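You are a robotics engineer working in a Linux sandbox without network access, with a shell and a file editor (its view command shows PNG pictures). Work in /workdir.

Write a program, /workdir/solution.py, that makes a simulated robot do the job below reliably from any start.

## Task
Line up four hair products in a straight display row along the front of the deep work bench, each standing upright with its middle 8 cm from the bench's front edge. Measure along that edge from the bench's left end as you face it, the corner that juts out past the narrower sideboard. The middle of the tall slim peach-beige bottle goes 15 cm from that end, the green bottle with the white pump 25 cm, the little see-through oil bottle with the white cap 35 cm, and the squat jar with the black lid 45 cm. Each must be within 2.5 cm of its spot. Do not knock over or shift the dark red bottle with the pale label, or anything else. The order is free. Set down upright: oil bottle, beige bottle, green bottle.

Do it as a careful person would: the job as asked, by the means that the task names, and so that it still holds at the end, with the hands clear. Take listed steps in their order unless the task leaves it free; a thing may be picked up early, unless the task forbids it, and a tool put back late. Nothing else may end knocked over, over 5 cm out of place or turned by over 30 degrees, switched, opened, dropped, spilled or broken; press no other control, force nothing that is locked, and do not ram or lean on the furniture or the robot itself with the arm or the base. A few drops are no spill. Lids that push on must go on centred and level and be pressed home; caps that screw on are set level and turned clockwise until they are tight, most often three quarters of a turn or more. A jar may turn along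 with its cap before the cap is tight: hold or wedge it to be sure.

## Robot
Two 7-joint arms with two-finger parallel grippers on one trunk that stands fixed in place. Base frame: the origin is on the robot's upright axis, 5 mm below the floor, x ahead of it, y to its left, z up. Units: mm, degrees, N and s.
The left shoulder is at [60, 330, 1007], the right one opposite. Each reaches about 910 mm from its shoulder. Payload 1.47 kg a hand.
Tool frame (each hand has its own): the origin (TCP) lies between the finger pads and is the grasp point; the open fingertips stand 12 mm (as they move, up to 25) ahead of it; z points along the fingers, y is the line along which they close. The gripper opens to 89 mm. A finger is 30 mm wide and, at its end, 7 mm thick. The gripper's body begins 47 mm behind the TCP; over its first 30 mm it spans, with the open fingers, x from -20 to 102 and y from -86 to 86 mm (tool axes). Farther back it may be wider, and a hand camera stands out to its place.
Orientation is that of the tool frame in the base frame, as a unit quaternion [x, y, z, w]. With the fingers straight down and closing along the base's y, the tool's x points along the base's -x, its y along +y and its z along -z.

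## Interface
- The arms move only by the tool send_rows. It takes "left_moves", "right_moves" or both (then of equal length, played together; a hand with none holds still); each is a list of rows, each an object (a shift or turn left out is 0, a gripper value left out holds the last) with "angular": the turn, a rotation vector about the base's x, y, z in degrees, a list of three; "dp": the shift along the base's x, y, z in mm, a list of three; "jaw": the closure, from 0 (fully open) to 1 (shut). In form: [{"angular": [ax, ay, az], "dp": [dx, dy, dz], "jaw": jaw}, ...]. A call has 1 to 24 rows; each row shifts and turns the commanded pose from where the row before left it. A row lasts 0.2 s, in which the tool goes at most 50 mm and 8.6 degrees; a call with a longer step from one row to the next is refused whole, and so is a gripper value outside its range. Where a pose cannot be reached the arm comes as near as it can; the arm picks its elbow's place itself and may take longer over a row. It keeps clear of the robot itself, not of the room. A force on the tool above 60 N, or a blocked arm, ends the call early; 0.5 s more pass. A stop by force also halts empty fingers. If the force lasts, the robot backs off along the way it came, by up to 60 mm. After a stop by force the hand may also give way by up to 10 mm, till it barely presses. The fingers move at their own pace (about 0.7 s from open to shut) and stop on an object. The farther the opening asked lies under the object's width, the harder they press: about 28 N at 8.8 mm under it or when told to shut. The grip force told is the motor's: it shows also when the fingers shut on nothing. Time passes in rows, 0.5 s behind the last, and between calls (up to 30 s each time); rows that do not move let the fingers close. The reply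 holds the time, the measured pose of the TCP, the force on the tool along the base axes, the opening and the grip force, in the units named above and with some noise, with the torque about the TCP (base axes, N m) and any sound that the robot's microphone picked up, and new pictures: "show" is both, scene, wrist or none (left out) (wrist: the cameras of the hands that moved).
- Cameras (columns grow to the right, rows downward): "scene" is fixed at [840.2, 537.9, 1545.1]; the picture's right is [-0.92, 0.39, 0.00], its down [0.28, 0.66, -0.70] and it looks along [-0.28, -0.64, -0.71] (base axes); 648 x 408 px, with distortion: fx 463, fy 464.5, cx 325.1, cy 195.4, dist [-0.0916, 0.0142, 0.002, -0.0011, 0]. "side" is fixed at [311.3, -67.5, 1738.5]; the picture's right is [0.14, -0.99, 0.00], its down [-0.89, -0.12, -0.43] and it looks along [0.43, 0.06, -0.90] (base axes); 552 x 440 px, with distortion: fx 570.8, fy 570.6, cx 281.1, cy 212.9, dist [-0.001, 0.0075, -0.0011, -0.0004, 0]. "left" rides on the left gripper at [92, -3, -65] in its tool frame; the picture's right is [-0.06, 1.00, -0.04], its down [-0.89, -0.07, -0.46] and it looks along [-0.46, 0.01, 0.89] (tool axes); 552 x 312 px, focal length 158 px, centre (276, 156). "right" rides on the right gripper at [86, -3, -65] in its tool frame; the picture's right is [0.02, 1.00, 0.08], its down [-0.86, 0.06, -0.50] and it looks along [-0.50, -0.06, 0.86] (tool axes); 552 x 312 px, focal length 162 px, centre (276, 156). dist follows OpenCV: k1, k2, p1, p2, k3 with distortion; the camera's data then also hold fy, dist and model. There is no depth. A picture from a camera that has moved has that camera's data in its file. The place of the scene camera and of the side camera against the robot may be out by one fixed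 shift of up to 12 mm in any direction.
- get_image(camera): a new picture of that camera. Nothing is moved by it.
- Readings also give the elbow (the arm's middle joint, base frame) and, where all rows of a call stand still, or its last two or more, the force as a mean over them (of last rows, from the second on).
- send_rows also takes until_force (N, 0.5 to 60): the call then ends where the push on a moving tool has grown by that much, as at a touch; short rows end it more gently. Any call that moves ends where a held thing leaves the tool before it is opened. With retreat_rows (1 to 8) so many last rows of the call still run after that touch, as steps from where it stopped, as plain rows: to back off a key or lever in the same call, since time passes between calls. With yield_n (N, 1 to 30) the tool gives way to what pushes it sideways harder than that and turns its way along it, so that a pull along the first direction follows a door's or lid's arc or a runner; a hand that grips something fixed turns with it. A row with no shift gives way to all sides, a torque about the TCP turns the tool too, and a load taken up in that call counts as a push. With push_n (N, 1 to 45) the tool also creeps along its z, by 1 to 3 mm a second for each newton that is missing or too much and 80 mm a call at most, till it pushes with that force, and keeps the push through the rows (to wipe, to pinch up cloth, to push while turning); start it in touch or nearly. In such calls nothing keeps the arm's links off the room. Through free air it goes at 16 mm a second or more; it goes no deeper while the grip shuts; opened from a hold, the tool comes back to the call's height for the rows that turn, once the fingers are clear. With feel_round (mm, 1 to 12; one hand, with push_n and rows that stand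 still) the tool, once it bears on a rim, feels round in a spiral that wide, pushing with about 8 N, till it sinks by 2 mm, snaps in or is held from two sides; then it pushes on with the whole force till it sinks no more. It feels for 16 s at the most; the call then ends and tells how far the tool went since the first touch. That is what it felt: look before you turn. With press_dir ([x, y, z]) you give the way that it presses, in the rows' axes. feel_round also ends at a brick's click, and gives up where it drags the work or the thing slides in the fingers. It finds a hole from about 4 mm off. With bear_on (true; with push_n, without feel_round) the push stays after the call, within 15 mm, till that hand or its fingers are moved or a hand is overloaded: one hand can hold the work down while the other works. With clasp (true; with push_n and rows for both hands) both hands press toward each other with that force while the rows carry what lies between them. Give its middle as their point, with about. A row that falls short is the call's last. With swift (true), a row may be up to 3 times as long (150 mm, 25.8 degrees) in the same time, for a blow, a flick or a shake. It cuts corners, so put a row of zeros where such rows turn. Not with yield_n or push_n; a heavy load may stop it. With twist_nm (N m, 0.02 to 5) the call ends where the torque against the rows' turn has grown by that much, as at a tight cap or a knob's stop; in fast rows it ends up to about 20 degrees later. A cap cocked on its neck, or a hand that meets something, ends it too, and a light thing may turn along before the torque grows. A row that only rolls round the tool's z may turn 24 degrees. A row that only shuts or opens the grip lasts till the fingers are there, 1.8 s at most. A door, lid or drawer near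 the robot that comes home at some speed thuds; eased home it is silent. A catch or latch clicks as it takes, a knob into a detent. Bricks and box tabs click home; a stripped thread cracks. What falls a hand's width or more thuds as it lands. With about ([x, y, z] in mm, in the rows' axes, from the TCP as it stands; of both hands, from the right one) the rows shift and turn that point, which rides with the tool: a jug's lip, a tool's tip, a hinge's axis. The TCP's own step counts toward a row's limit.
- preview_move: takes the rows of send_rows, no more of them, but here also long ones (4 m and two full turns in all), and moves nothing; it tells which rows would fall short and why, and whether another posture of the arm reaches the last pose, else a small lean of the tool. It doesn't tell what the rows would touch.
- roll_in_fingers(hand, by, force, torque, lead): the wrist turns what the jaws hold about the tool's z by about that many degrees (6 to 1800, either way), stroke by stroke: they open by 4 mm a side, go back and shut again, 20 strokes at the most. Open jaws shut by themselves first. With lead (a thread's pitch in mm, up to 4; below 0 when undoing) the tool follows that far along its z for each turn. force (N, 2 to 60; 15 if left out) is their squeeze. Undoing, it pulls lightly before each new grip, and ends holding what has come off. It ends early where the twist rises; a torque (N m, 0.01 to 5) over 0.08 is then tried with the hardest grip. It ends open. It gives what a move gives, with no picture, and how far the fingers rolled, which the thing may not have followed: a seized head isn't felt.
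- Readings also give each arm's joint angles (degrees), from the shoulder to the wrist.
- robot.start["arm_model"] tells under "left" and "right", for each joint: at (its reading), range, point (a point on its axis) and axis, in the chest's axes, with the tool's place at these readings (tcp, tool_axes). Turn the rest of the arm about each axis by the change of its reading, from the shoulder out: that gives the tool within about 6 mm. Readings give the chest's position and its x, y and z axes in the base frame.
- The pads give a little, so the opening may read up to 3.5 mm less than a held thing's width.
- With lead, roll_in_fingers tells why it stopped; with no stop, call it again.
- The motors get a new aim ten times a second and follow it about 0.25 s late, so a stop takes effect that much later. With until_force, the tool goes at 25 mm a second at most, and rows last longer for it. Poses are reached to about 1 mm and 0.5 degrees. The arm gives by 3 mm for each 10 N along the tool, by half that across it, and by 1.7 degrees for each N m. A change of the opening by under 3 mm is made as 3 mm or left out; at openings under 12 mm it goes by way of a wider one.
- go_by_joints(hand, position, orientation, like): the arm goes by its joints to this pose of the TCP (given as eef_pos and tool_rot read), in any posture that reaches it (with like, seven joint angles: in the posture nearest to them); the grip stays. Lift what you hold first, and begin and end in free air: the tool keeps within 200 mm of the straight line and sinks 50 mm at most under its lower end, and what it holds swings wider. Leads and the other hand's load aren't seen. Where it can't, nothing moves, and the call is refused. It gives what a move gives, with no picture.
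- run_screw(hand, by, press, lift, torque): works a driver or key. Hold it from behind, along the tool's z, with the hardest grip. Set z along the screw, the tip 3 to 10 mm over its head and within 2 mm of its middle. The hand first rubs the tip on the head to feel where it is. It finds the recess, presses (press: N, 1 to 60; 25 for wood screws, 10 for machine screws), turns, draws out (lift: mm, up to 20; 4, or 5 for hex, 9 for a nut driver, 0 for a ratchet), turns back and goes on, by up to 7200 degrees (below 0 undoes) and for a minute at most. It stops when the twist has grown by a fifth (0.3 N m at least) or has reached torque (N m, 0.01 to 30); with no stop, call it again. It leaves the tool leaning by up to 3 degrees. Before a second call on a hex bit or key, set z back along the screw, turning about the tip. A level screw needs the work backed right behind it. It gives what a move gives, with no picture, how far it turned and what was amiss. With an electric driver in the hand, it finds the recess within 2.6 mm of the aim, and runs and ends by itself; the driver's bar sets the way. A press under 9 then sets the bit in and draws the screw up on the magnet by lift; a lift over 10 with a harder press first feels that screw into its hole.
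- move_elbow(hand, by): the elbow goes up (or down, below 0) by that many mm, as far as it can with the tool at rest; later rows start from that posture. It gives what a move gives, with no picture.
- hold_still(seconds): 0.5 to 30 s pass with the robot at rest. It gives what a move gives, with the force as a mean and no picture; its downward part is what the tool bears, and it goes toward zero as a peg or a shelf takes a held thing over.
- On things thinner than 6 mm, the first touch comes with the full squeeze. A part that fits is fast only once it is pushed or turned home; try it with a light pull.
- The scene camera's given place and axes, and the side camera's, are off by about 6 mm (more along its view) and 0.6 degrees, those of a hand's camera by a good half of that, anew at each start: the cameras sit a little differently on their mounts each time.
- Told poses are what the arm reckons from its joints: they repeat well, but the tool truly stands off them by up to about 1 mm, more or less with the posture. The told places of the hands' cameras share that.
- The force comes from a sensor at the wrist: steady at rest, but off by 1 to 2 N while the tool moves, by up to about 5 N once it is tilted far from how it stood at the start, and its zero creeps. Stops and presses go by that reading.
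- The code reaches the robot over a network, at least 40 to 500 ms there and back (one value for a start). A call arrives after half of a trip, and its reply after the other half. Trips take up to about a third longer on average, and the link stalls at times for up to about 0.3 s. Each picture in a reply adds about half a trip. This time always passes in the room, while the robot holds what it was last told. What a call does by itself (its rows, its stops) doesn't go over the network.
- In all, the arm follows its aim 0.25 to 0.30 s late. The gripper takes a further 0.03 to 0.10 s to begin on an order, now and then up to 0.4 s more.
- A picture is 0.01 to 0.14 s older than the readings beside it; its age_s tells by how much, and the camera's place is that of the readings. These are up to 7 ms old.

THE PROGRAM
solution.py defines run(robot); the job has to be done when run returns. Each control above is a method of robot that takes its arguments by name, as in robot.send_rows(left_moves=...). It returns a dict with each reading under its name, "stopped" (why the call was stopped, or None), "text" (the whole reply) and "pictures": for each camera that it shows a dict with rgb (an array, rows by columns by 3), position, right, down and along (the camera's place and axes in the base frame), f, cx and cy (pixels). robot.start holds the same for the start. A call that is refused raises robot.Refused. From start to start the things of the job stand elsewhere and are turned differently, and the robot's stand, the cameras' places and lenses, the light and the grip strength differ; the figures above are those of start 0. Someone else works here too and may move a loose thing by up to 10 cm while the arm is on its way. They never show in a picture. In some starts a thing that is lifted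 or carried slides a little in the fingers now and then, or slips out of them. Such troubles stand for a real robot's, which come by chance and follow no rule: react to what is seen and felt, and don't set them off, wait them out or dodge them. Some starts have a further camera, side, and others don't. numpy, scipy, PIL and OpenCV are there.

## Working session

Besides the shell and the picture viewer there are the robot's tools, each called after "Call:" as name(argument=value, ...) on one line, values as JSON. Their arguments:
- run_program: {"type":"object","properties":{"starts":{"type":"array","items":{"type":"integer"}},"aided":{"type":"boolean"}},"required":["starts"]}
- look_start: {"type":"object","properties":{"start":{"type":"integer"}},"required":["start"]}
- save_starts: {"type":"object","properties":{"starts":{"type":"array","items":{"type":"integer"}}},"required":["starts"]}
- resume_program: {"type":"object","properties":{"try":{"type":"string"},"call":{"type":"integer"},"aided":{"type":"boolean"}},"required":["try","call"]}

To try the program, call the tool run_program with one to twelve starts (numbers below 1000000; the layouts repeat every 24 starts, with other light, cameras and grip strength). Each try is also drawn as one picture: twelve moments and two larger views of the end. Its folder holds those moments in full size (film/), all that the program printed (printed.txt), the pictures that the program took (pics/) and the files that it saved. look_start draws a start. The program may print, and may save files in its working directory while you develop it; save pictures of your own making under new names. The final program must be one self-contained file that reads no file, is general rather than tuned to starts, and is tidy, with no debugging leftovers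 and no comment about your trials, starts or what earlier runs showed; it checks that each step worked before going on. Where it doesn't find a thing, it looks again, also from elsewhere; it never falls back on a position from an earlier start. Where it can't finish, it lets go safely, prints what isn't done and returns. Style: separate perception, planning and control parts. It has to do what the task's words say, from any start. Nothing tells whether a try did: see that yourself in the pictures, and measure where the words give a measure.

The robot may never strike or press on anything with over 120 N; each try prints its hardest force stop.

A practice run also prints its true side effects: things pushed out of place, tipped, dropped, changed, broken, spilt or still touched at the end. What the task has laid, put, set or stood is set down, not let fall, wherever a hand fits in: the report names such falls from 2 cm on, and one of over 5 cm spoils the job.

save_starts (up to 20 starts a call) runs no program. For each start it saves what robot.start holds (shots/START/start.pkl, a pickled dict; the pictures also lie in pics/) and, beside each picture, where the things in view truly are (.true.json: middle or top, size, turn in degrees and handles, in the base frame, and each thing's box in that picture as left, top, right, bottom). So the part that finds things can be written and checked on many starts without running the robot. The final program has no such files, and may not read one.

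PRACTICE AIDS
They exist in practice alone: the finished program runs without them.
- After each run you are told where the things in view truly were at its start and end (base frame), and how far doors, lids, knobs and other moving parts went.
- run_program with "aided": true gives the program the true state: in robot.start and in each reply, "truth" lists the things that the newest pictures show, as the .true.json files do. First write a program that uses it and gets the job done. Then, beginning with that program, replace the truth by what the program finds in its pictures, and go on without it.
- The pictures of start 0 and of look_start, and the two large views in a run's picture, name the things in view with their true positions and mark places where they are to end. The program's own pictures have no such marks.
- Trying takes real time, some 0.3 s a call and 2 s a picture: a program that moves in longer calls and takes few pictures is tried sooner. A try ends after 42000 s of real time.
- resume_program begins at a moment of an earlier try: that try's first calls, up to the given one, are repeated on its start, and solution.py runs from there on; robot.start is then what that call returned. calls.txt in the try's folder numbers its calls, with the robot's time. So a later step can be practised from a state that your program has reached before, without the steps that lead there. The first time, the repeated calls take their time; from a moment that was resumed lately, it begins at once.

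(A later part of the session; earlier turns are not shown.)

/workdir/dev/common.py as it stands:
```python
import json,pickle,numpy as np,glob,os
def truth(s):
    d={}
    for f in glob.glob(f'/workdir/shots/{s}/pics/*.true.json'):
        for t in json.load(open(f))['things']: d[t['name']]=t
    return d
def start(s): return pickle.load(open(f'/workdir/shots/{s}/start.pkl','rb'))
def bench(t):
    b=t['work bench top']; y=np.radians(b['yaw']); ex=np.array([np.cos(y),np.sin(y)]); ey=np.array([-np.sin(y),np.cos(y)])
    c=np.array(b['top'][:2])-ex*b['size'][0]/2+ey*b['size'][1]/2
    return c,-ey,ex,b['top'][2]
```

View /workdir/dev/m_scene0.png

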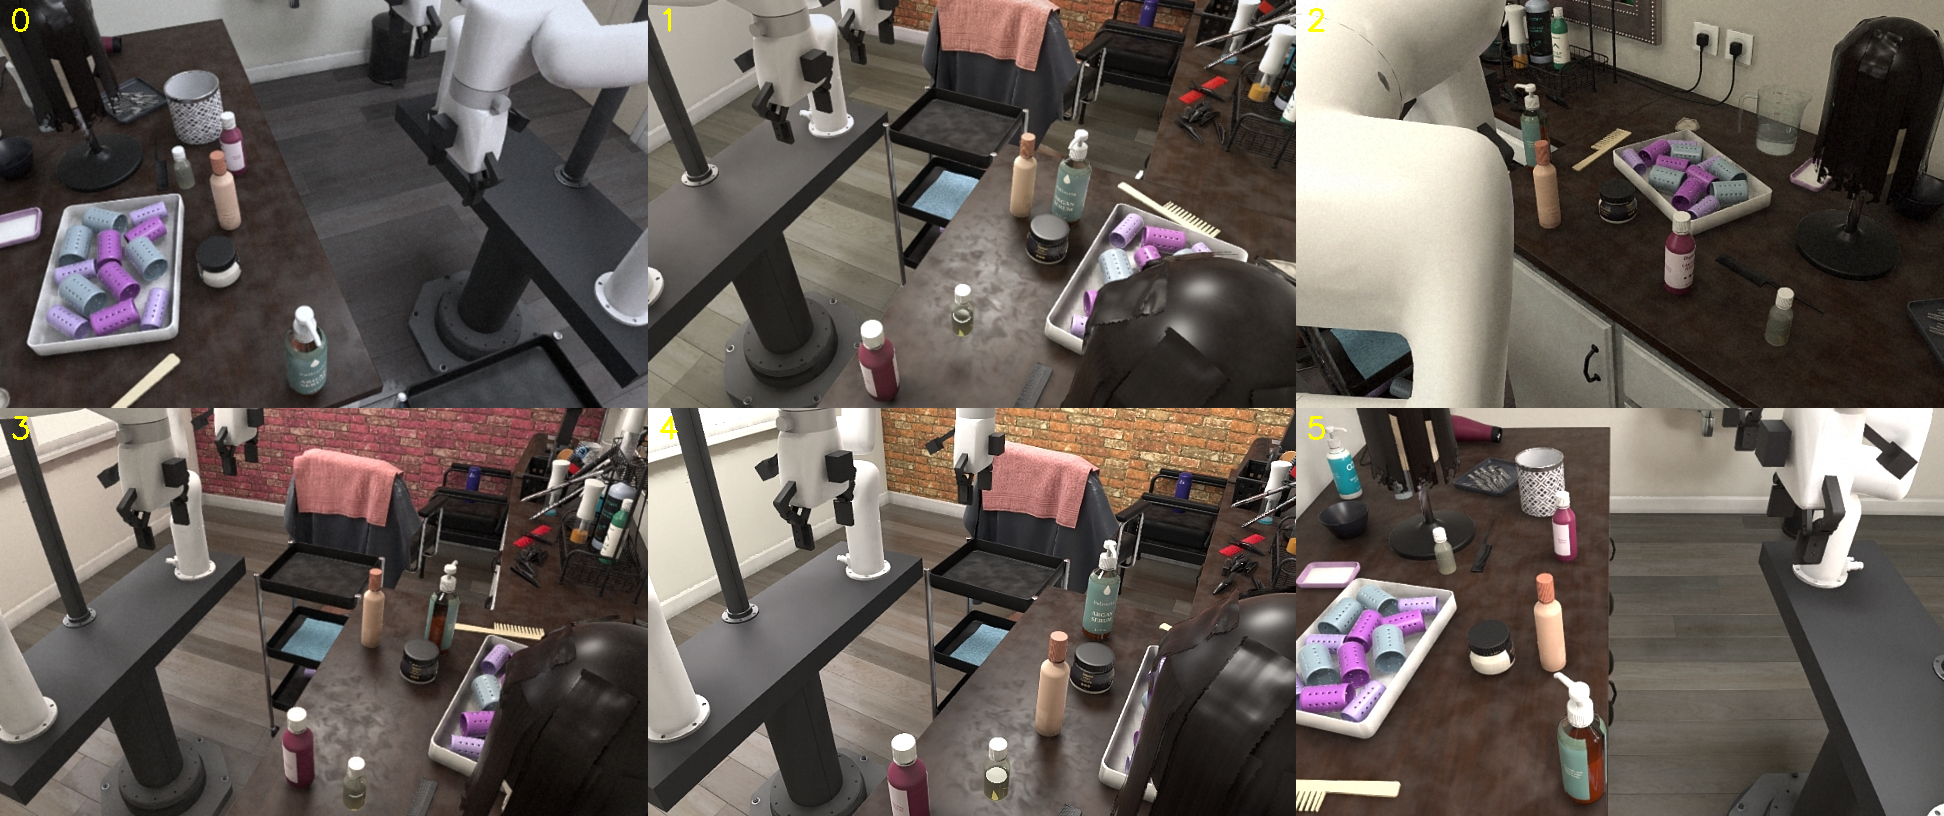

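View /workdir/dev/m_side0.png

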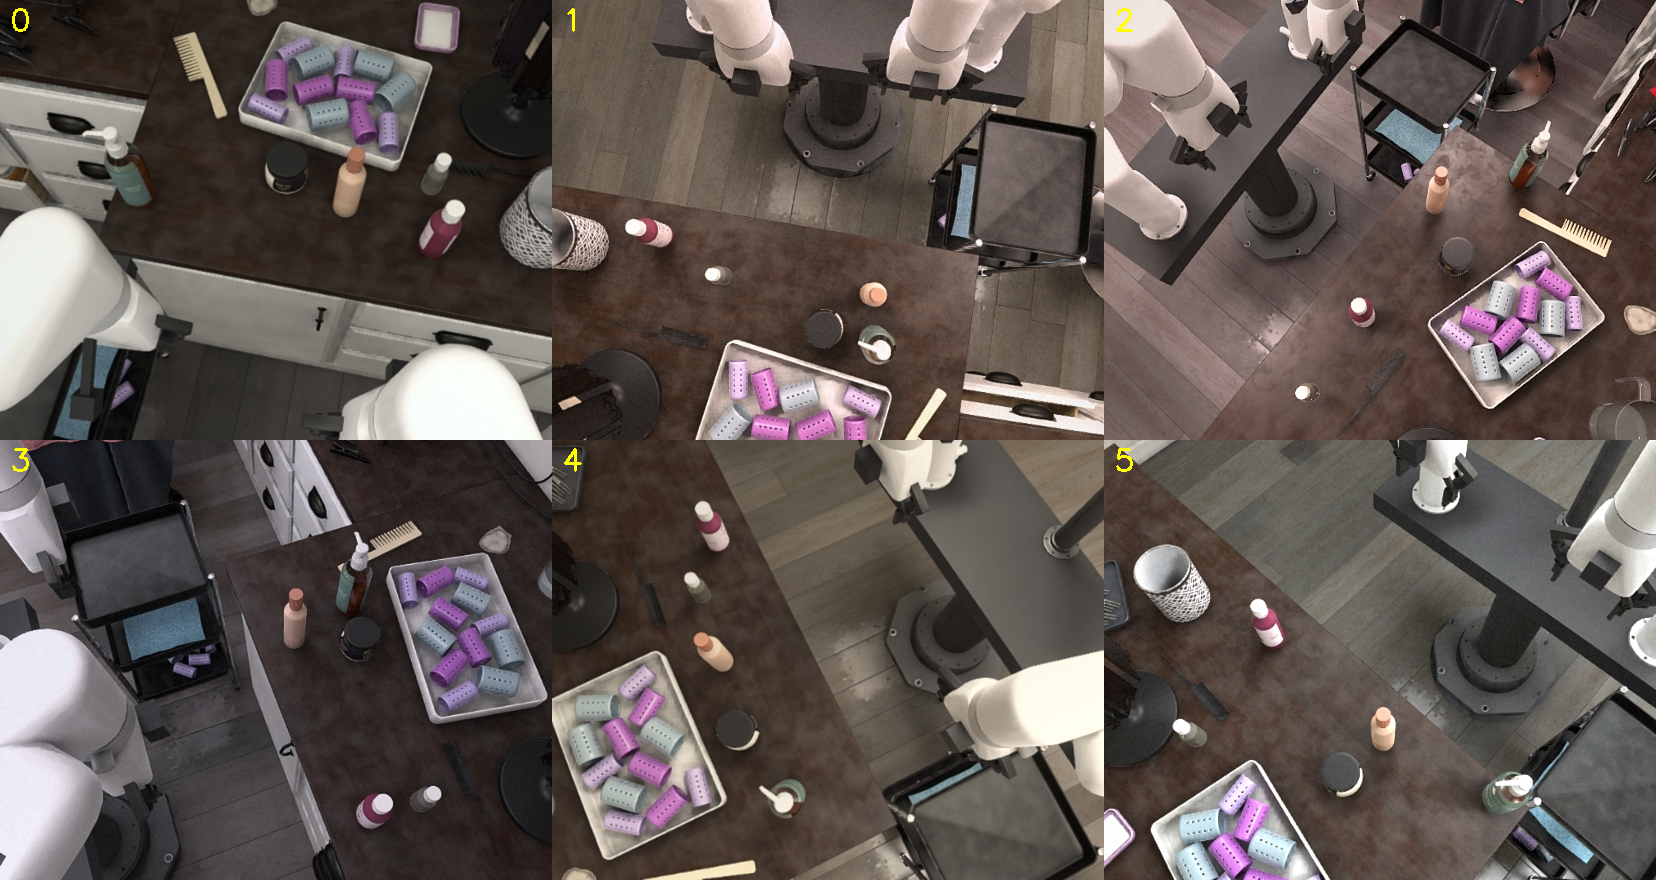

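View /workdir/dev/m_scene1.png

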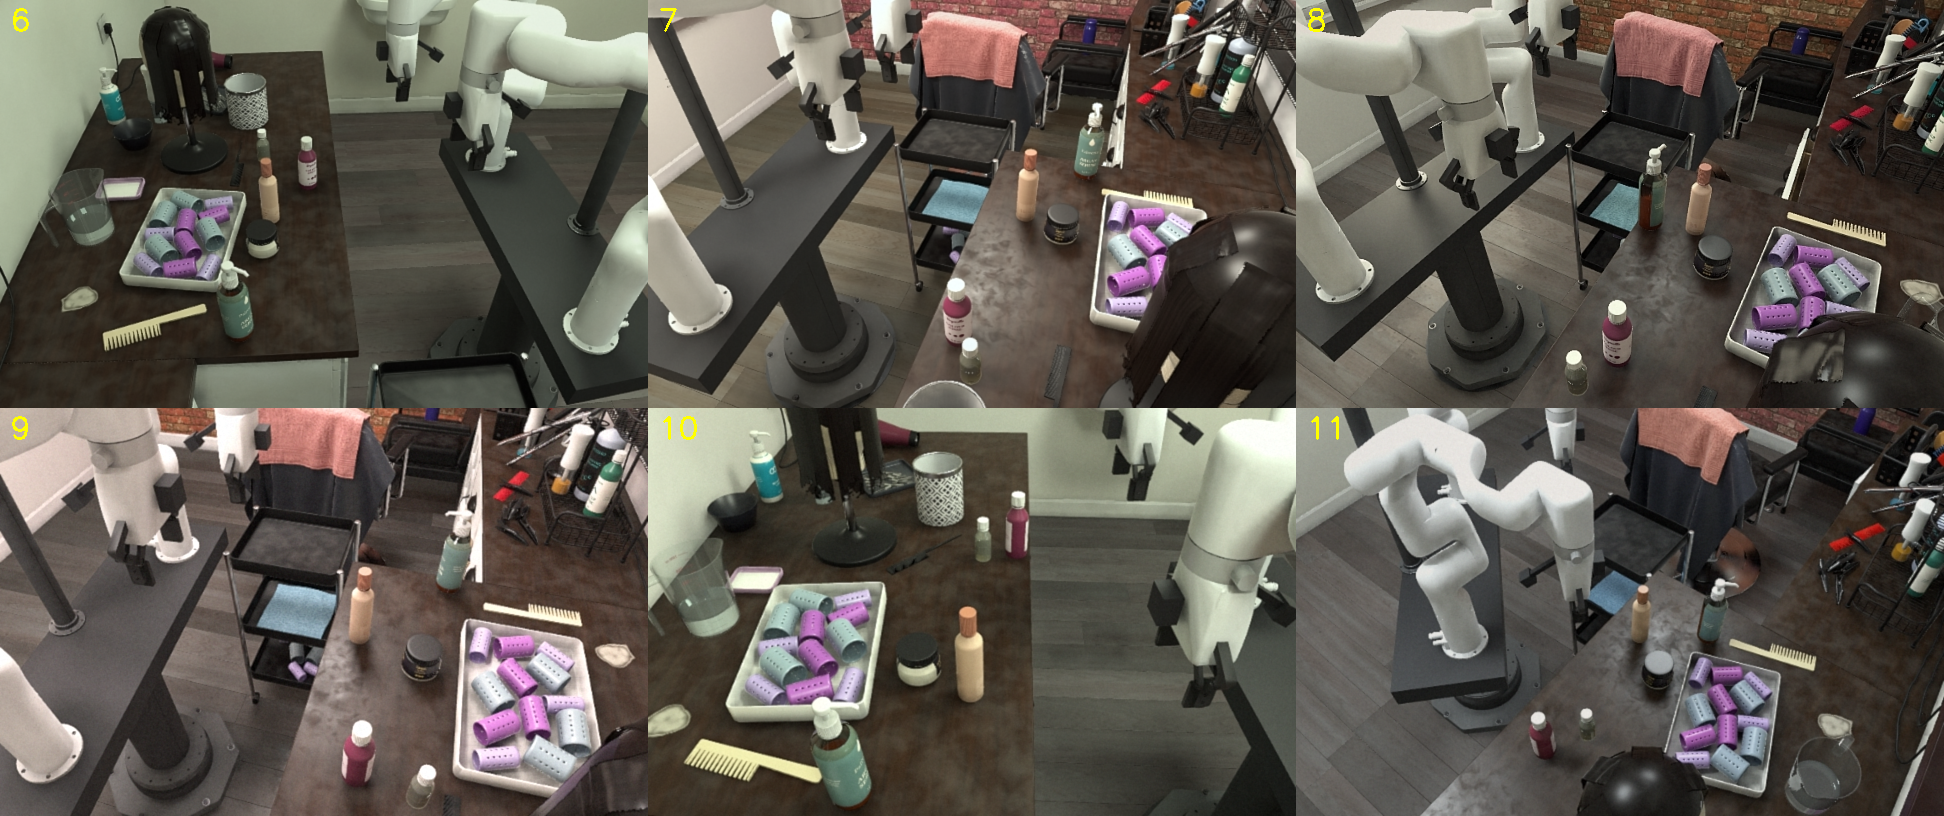

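View /workdir/dev/m_scene2.png

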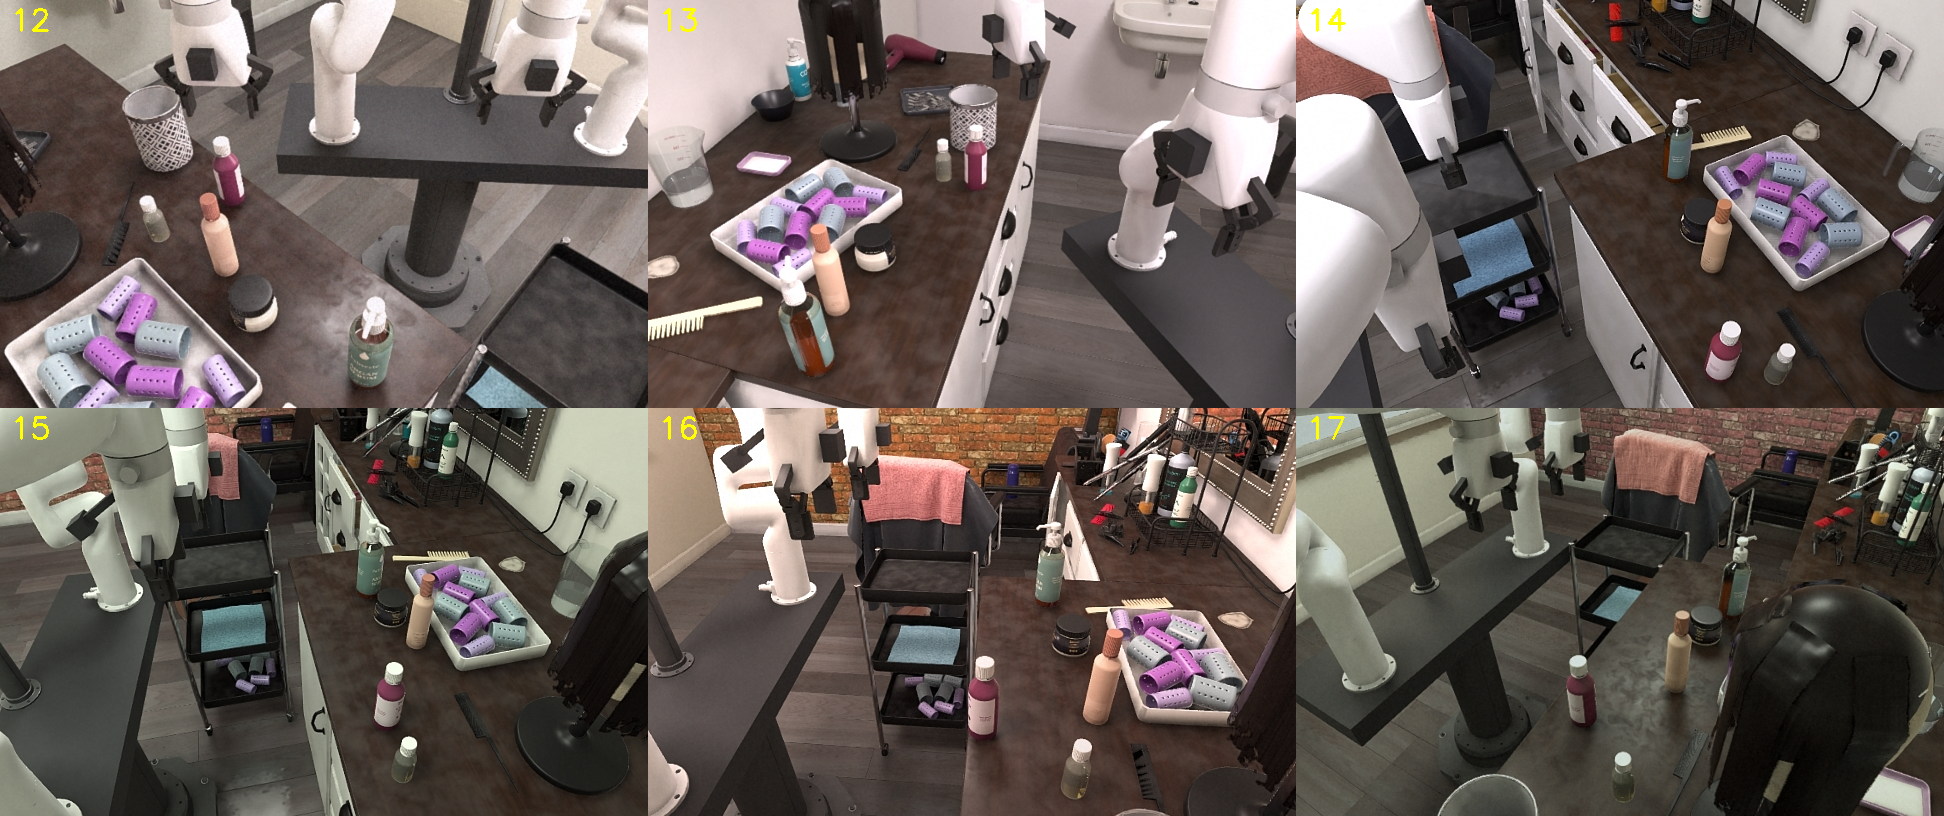

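View /workdir/dev/m_side1.png

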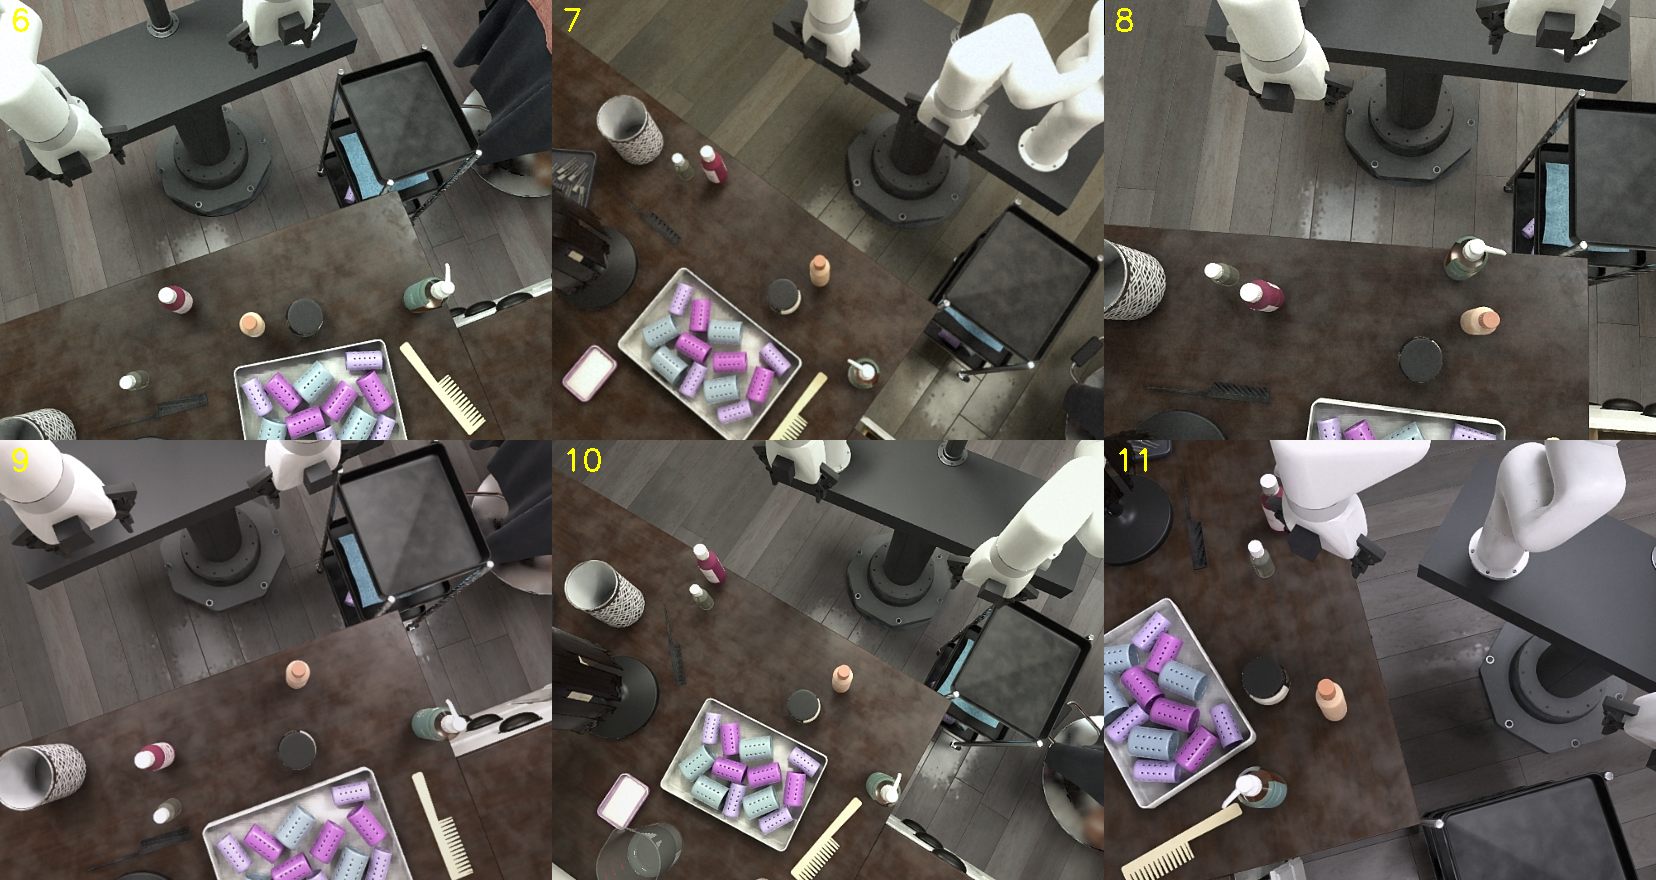

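Call:
look_start(start=11)

```text
time: 0.0
left_eef_pos: [390.0, -33.6, 1066.6]
left_tool_rot: [0.0, 1.0, 0.0, 0.0]
left_force: [0.0, 0.0, 0.0]
left_wrist_torque: [0.0, 0.0, 0.0]
left_finger_gap: 88.8
left_gripper_force: 0.0
left_joint angles: [46.0, 2.3, 1.8, 97.8, -0.1, 79.8, -132.2]
left_elbow: [103.8, 283.0, 1297.9]
right_eef_pos: [359.8, -530.0, 1087.4]
right_tool_rot: [0.0, 1.0, 0.001, -0.001]
right_force: [0.0, 0.0, 0.0]
right_wrist_torque: [0.0, 0.0, 0.0]
right_finger_gap: 88.8
right_gripper_force: 0.0
right_joint angles: [-53.3, -23.7, 15.4, 119.3, 6.2, 83.8, 140.2]
right_elbow: [29.0, -263.9, 1296.0]
chest position: [-0.1, 0.0, 1006.9]
chest axes: [[1.0, 0.0, 0.0], [0.0, 1.0, 0.0], [0.0, 0.0, 1.0]]
pictures: runs/003_start11/pics/000_scene.png, runs/003_start11/pics/000_right.png, runs/003_start11/pics/000_left.png, runs/003_start11/pics/000_side.png
```

View /workdir/runs/003_start11/pics/000_side.png

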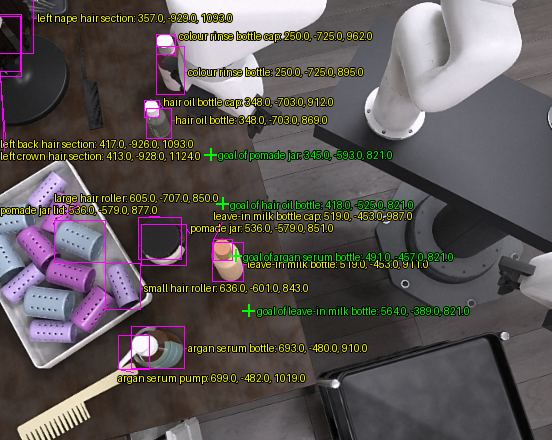

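```bash
cd /workdir/dev; python3 -c "
from common import *
import cv2
seen=set()
for s in range(40):
    t=truth(s); c,u,v,z=bench(t)
    for n,o in t.items():
        if n.split()[0] not in ('leave-in','hair','pomade','colour','work') and 'bottle' not in n and 'roller' not in n:
            if n=='argan serum pump' and s>3: continue
            p=np.array(o['centre'][:2])-c
            if s in(0,1,2,3,12,13,19,23,33): print(s,n,round(p@u),round(p@v),o['centre'][2]-z,{k:o[k] for k in o if k not in('name','centre','box')})
ims=[]
for s in [1,5,11,13,16,21]:
    st=start(s); ims.append(np.hstack([st['pictures'][c]['rgb'][:,:,::-1] for c in ('left','right')]))
    print([(st['pictures'][c]['f'],st['pictures'][c].get('dist'),st['pictures'][c]['rgb'].shape) for c in ('left','right')])
cv2.imwrite('m_w.png',np.vstack(ims[:4]))
"
```

```text
0 argan serum pump 12 95 198.0 {'handles': [[733.0, 254.0, 1026.0]], 'moves': 'slides', 'axis': [0.0, 0.0, -1.0], 'now': -0.0, 'shut_open': [0.0, 13.0]}
1 argan serum pump 172 190 198.0 {'handles': [[772.0, 173.0, 1011.0]], 'moves': 'slides', 'axis': [0.0, 0.0, -1.0], 'now': -0.0, 'shut_open': [0.0, 13.0]}
2 argan serum pump -2 189 198.0 {'handles': [[803.0, 199.0, 1030.0]], 'moves': 'slides', 'axis': [0.0, 0.0, -1.0], 'now': -0.0, 'shut_open': [0.0, 13.0]}
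12 left nape hair section 629 308 267.0 {'corners': [[510.0, -782.0, 962.0], [467.0, -810.0, 961.0], [469.0, -815.0, 1181.0], [513.0, -790.0, 1181.0]], 'top_z': 1183.0, 'own_corners': [[469.0, -815.0, 1181.0], [513.0, -790.0, 1181.0], [510.0, -782.0, 962.0], [467.0, -810.0, 961.0]], 'lies_open': 0.08}
12 left back hair section 585 345 267.0 {'corners': [[570.0, -790.0, 961.0], [520.0, -782.0, 962.0], [519.0, -789.0, 1181.0], [569.0, -797.0, 1181.0]], 'top_z': 1183.0, 'own_corners': [[519.0, -789.0, 1181.0], [569.0, -797.0, 1181.0], [570.0, -790.0, 961.0], [520.0, -782.0, 962.0]], 'lies_open': 0.08}
12 left crown hair section 589 344 298.0 {'corners': [[564.0, -786.0, 971.0], [521.0, -780.0, 971.0], [516.0, -821.0, 1222.0], [558.0, -827.0, 1222.0]], 'top_z': 1223.0, 'own_corners': [[516.0, -821.0, 1222.0], [558.0, -827.0, 1222.0], [564.0, -786.0, 971.0], [521.0, -780.0, 971.0]], 'lies_open': 0.2}
12 patterned tin 695 52 72.0 {'size': [107.0, 107.0, 144.0], 'yaw': -117.0, 'tilt': 0, 'foot_top_z': [805.0, 949.0]}
12 centre crown hair section 659 305 298.0 {'corners': [[509.0, -824.0, 1222.0], [477.0, -797.0, 972.0], [450.0, -830.0, 972.0], [481.0, -857.0, 1222.0]], 'top_z': 1223.0, 'own_corners': [[481.0, -857.0, 1222.0], [509.0, -824.0, 1222.0], [477.0, -797.0, 972.0], [450.0, -830.0, 972.0]], 'lies_open': 0.19}
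12 rat-tail comb 600 219 2.0 {'size': [212.0, 27.0, 4.0], 'yaw': 3.0, 'tilt': 3, 'foot_top_z': [804.0, 809.0], 'handles': [[397.0, -727.0, 807.0]]}
13 left nape hair section 639 313 272.0 {'corners': [[493.0, -817.0, 983.0], [450.0, -846.0, 983.0], [452.0, -852.0, 1207.0], [496.0, -825.0, 1207.0]], 'top_z': 1208.0, 'own_corners': [[452.0, -852.0, 1207.0], [496.0, -825.0, 1207.0], [493.0, -817.0, 983.0], [450.0, -846.0, 983.0]], 'lies_open': 0.08}
13 centre crown hair section 670 311 303.0 {'corners': [[492.0, -860.0, 1248.0], [460.0, -833.0, 993.0], [432.0, -867.0, 993.0], [464.0, -894.0, 1248.0]], 'top_z': 1249.0, 'own_corners': [[464.0, -894.0, 1248.0], [492.0, -860.0, 1248.0], [460.0, -833.0, 993.0], [432.0, -867.0, 993.0]], 'lies_open': 0.19}
13 left crown hair section 599 351 302.0 {'corners': [[549.0, -821.0, 993.0], [506.0, -816.0, 993.0], [499.0, -857.0, 1248.0], [543.0, -863.0, 1248.0]], 'top_z': 1249.0, 'own_corners': [[499.0, -857.0, 1248.0], [543.0, -863.0, 1248.0], [549.0, -821.0, 993.0], [506.0, -816.0, 993.0]], 'lies_open': 0.2}
13 left back hair section 594 351 272.0 {'corners': [[555.0, -825.0, 983.0], [504.0, -818.0, 983.0], [502.0, -824.0, 1207.0], [553.0, -832.0, 1207.0]], 'top_z': 1208.0, 'own_corners': [[502.0, -824.0, 1207.0], [553.0, -832.0, 1207.0], [555.0, -825.0, 983.0], [504.0, -818.0, 983.0]], 'lies_open': 0.07}
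13 patterned tin 743 105 68.0 {'size': [116.0, 116.0, 135.0], 'yaw': -125.0, 'tilt': 0, 'foot_top_z': [824.0, 959.0]}
19 patterned tin 722 71 73.0 {'size': [111.0, 111.0, 146.0], 'yaw': -39.0, 'tilt': 0, 'foot_top_z': [824.0, 970.0]}
23 left nape hair section 640 313 272.0 {'corners': [[533.0, -787.0, 968.0], [490.0, -817.0, 968.0], [492.0, -822.0, 1192.0], [536.0, -795.0, 1192.0]], 'top_z': 1193.0, 'own_corners': [[492.0, -822.0, 1192.0], [536.0, -795.0, 1192.0], [533.0, -787.0, 968.0], [490.0, -817.0, 968.0]], 'lies_open': 0.08}
23 centre crown hair section 669 311 303.0 {'corners': [[533.0, -830.0, 1233.0], [500.0, -804.0, 979.0], [473.0, -838.0, 978.0], [506.0, -865.0, 1233.0]], 'top_z': 1234.0, 'own_corners': [[506.0, -865.0, 1233.0], [533.0, -830.0, 1233.0], [500.0, -804.0, 979.0], [473.0, -838.0, 978.0]], 'lies_open': 0.19}
23 left crown hair section 598 351 303.0 {'corners': [[589.0, -790.0, 978.0], [546.0, -786.0, 978.0], [540.0, -827.0, 1233.0], [584.0, -832.0, 1233.0]], 'top_z': 1234.0, 'own_corners': [[540.0, -827.0, 1233.0], [584.0, -832.0, 1233.0], [589.0, -790.0, 978.0], [546.0, -786.0, 978.0]], 'lies_open': 0.2}
23 left back hair section 594 351 272.0 {'corners': [[596.0, -793.0, 968.0], [544.0, -787.0, 968.0], [542.0, -794.0, 1192.0], [594.0, -801.0, 1192.0]], 'top_z': 1193.0, 'own_corners': [[542.0, -794.0, 1192.0], [594.0, -801.0, 1192.0], [596.0, -793.0, 968.0], [544.0, -787.0, 968.0]], 'lies_open': 0.07}
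23 right nape hair section 700 313 272.0 {'corners': [[489.0, -827.0, 1192.0], [483.0, -826.0, 968.0], [464.0, -874.0, 968.0], [472.0, -877.0, 1192.0]], 'top_z': 1193.0, 'own_corners': [[472.0, -877.0, 1192.0], [489.0, -827.0, 1192.0], [483.0, -826.0, 968.0], [464.0, -874.0, 968.0]], 'lies_open': 0.07}
33 patterned tin 734 59 72.0 {'size': [107.0, 107.0, 144.0], 'yaw': 129.0, 'tilt': 0, 'foot_top_z': [822.0, 966.0]}
[(129.3, None, (312, 552, 3)), (163.3, None, (312, 552, 3))]
[(153.9, None, (312, 552, 3)), (151.5, None, (312, 552, 3))]
[(156.5, None, (312, 552, 3)), (138.5, None, (312, 552, 3))]
[(161.3, None, (312, 552, 3)), (139.1, None, (312, 552, 3))]
[(153.9, None, (312, 552, 3)), (132.5, None, (312, 552, 3))]
[(148.3, None, (312, 552, 3)), (162.1, None, (312, 552, 3))]
```

View /workdir/dev/m_w.png

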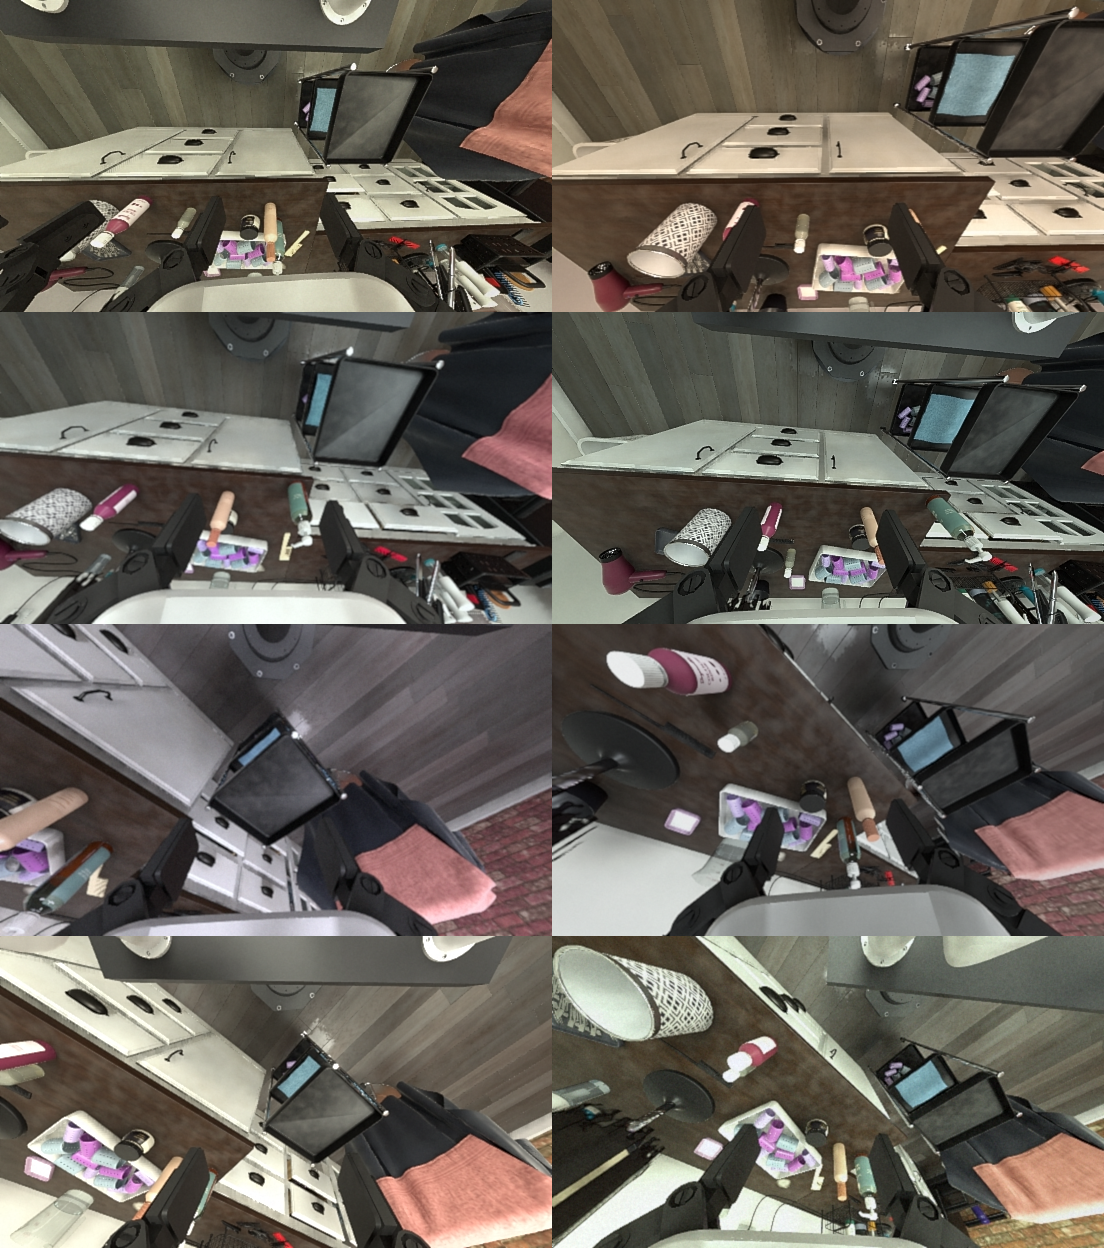

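```bash
cd /workdir; cat > solution.py <<'E'
import numpy as np, pickle, os
from scipy.spatial.transform import Rotation as Rot
def R_of(yaw,pitch,roll=0):
    y,p=np.radians([yaw,pitch]); h=np.array([np.cos(y),np.sin(y),0]); up=np.array([0,0,1.])
    z=np.cos(p)*h-np.sin(p)*up; x=np.sin(p)*h+np.cos(p)*up
    return np.c_[x,np.cross(z,x),z]@Rot.from_euler('z',roll,degrees=True).as_matrix()
def run(robot):
    print(os.getcwd(), [m for m in dir(robot) if not m.startswith('_')])
    log=[]
    def go(hand,p,R,like=None):
        kw={} if like is None else dict(like=like)
        r=robot.go_by_joints(hand=hand,position=list(map(float,p)),orientation=Rot.from_matrix(R).as_quat().tolist(),**kw)
        print(r['text']); return r
    def pic(cam,r):
        g=robot.get_image(camera=cam); log.append((cam,{k:v for k,v in r.items() if k!='pictures'},g['pictures'][cam])); return g
    r=robot.send_rows(left_moves=[{'dp':[0,0,40]}]*5,right_moves=[{'dp':[0,-50,30]}]*5); print(r.keys()); print(r['text'])
    r=robot.preview_move(left_moves=[{'dp':[200,0,0]},{'dp':[400,0,0]},{'angular':[0,0,170]}]); print(r)
    r=robot.preview_move(left_moves=[{'dp':[20,0,0]}]); print(r)
    r=go('left',[450,200,1300],R_of(0,80),[0,-20,0,100,0,60,0])
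    r=go('left',[760,87,1330],R_of(0,0),[0,-20,0,100,0,0,0])
    g=pic('side',r); print(g.keys(), g['text']); pic('scene',r); pic('left',r)
    for j in (0.35,0.6,1):
        r=robot.send_rows(left_moves=[{'jaw':j}]); print(r['text']); pic('side',r); pic('left',r)
    r=robot.send_rows(left_moves=[{'jaw':0}])
    r=robot.send_rows(left_moves=[{'angular':[7.5,0,0]}]*12); print(r['text']); pic('side',r); pic('scene',r)
    r=robot.send_rows(left_moves=[{'angular':[-7.5,0,0],'jaw':0.5}]*24); print(r['text']); pic('side',r); pic('scene',r)
    r=go('left',[620,150,1100],R_of(0,45),[0,-20,0,100,0,40,0]); pic('left',r)
    r=go('right',[600,-200,1100],R_of(0,45),[0,-20,0,100,0,40,0]); pic('right',r); pic('scene',r)
    pickle.dump(log,open('log.pkl','wb'))
E
```

```text
(no output)
```

Call:
run_program(starts=[1], aided=true)

```text
start 1: the program crashed; ended at 0 s after 1 calls; force stops 0; side effects: none; picture: runs/004_start1/film.png
truly, at the start (base frame, mm): pomade jar middle [763.0, 70.0, 835.0], turned 0.0 degrees; work bench top top [960.0, -321.0, 805.0], turned 0.0 degrees; hair oil bottle middle [693.0, -154.0, 853.0], turned 126.0 degrees; leave-in milk bottle middle [681.0, 153.0, 895.0], turned 170.0 degrees; argan serum bottle middle [772.0, 173.0, 894.0], turned -12.0 degrees; colour rinse bottle middle [632.0, -299.0, 879.0], turned -125.0 degrees; leave-in milk bottle cap middle [681.0, 153.0, 971.0], turned 170.0 degrees; colour rinse bottle cap middle [632.0, -299.0, 946.0], turned -125.0 degrees; hair oil bottle cap middle [693.0, -154.0, 896.0], turned 126.0 degrees; argan serum pump middle [770.0, 167.0, 1003.0], slid to -0.0 (shut 0.0, open 13.0)
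truly, at the end (base frame, mm): pomade jar middle [763.0, 70.0, 835.0], turned 0.0 degrees; work bench top top [960.0, -321.0, 805.0], turned 0.0 degrees; hair oil bottle middle [693.0, -154.0, 853.0], turned 126.0 degrees; leave-in milk bottle middle [681.0, 153.0, 895.0], turned 170.0 degrees; argan serum bottle middle [772.0, 173.0, 894.0], turned -12.0 degrees; colour rinse bottle middle [632.0, -299.0, 879.0], turned -125.0 degrees; leave-in milk bottle cap middle [681.0, 153.0, 971.0], turned 170.0 degrees; colour rinse bottle cap middle [632.0, -299.0, 946.0], turned -125.0 degrees; hair oil bottle cap middle [693.0, -154.0, 896.0], turned 126.0 degrees; argan serum pump middle [770.0, 167.0, 1003.0], slid to -0.0 (shut 0.0, open 13.0)
truly, parts that move: argan serum pump slides from 0 (shut) to 13 (open) mm: -0 at the start, -0 to -0 on the way, -0 at the end
/workdir/runs/004_start1 ['Refused', 'start']
Traceback (most recent call last):
  File "solution.py", line 16, in run
    r=robot.send_rows(left_moves=[{'dp':[0,0,40]}]*5,right_moves=[{'dp':[0,-50,30]}]*5); print(r.keys()); print(r['text'])
Refused: row 1 steps farther than a row can; nothing moved
```

```bash
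cd /workdir; sed -i 's/\[0,-50,30\]/[0,-38,30]/' solution.py
```

```text
(no output)
```

Call:
run_program(starts=[1], aided=true)

```text
start 1: the program crashed; ended at 8 s after 5 calls; force stops 0; side effects: none; picture: runs/005_start1/film.png
truly, at the start (base frame, mm): pomade jar middle [763.0, 70.0, 835.0], turned 0.0 degrees; work bench top top [960.0, -321.0, 805.0], turned 0.0 degrees; hair oil bottle middle [693.0, -154.0, 853.0], turned 126.0 degrees; leave-in milk bottle middle [681.0, 153.0, 895.0], turned 170.0 degrees; argan serum bottle middle [772.0, 173.0, 894.0], turned -12.0 degrees; colour rinse bottle middle [632.0, -299.0, 879.0], turned -125.0 degrees; leave-in milk bottle cap middle [681.0, 153.0, 971.0], turned 170.0 degrees; colour rinse bottle cap middle [632.0, -299.0, 946.0], turned -125.0 degrees; hair oil bottle cap middle [693.0, -154.0, 896.0], turned 126.0 degrees; argan serum pump middle [770.0, 167.0, 1003.0], slid to -0.0 (shut 0.0, open 13.0)
truly, at the end (base frame, mm): pomade jar middle [763.0, 70.0, 835.0], turned 0.0 degrees; work bench top top [960.0, -321.0, 805.0], turned 0.0 degrees; hair oil bottle middle [693.0, -154.0, 853.0], turned 126.0 degrees; leave-in milk bottle middle [681.0, 153.0, 895.0], turned 170.0 degrees; argan serum bottle middle [772.0, 173.0, 894.0], turned -12.0 degrees; colour rinse bottle middle [632.0, -299.0, 879.0], turned -125.0 degrees; colour rinse bottle cap middle [632.0, -299.0, 946.0], turned -125.0 degrees; leave-in milk bottle cap middle [681.0, 153.0, 971.0], turned 170.0 degrees; argan serum pump middle [770.0, 167.0, 1003.0], slid to -0.0 (shut 0.0, open 13.0)
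truly, parts that move: argan serum pump slides from 0 (shut) to 13 (open) mm: -0 at the start, -0 to -0 on the way, -0 at the end
 is in reach', 'every row is in reach': '', 'truth': [{'name': 'pomade jar', 'centre': [763.0, 70.0, 835.0], 'size': [76.0, 76.0, 60.0], 'yaw': 0.0, 'tilt': 0, 'foot_top_z': [805.0, 865.0]}, {'name': 'work bench top', 'top': [960.0, -321.0, 805.0], 'size': [760.0, 1320.0], 'yaw': 0.0}, {'name': 'hair oil bottle', 'centre': [693.0, -154.0, 853.0], 'size': [36.0, 36.0, 96.0], 'yaw': 126.0, 'tilt': 0, 'foot_top_z': [805.0, 901.0]}, {'name': 'leave-in milk bottle', 'centre': [681.0, 153.0, 895.0], 'size': [43.0, 43.0, 180.0], 'yaw': 170.0, 'tilt': 0, 'foot_top_z': [805.0, 985.0]}, {'name': 'argan serum bottle', 'centre': [772.0, 173.0, 894.0], 'size': [59.0, 59.0, 178.0], 'yaw': -12.0, 'tilt': 0, 'foot_top_z': [805.0, 983.0]}, {'name': 'colour rinse bottle', 'centre': [632.0, -299.0, 879.0], 'size': [48.0, 48.0, 148.0], 'yaw': -125.0, 'tilt': 0, 'foot_top_z': [805.0, 953.0]}, {'name': 'colour rinse bottle cap', 'centre': [632.0, -299.0, 946.0], 'size': [28.0, 28.0, 22.0], 'yaw': -125.0, 'tilt': 0, 'foot_top_z': [935.0, 957.0]}], 'pictures': {}}
time: 7.2
left_eef_pos: [449.8, 200.1, 1300.3]
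left_tool_rot: [0.996, 0.001, 0.088, 0.0]
left_force: [0.1, -0.3, -0.2]
left_wrist_torque: [0.05, 0.01, 0.01]
left_finger_gap: 88.8
left_gripper_force: 0.1
left_joint angles: [22.9, -4.9, -1.9, 67.4, -4.0, 108.0, 19.6]
left_elbow: [86.1, 320.9, 1303.2]
right_eef_pos: [382.8, -273.4, 1228.1]
right_tool_rot: [0.0, 1.0, 0.0, 0.0]
right_force: [0.0, 0.1, -0.1]
right_wrist_torque: [-0.01, 0.0, 0.0]
right_finger_gap: 88.8
right_gripper_force: 0.0
right_joint angles: [35.4, -21.8, -17.1, 93.2, -6.6, 107.6, -162.5]
right_elbow: [18.0, -378.9, 1297.9]
chest position: [-0.1, -0.2, 1006.8]
chest axes: [[1.0, 0.0, 0.0], [0.0, 1.0, 0.0], [0.0, 0.0, 1.0]]
Traceback (most recent call last):
  File "solution.py", line 20, in run
    r=go('left',[760,87,1330],R_of(0,0),[0,-20,0,100,0,0,0])
  File "solution.py", line 12, in go
    r=robot.go_by_joints(hand=hand,position=list(map(float,p)),orientation=Rot.from_matrix(R).as_quat().tolist(),**kw)
Refused: it found no way there; nothing moved
```

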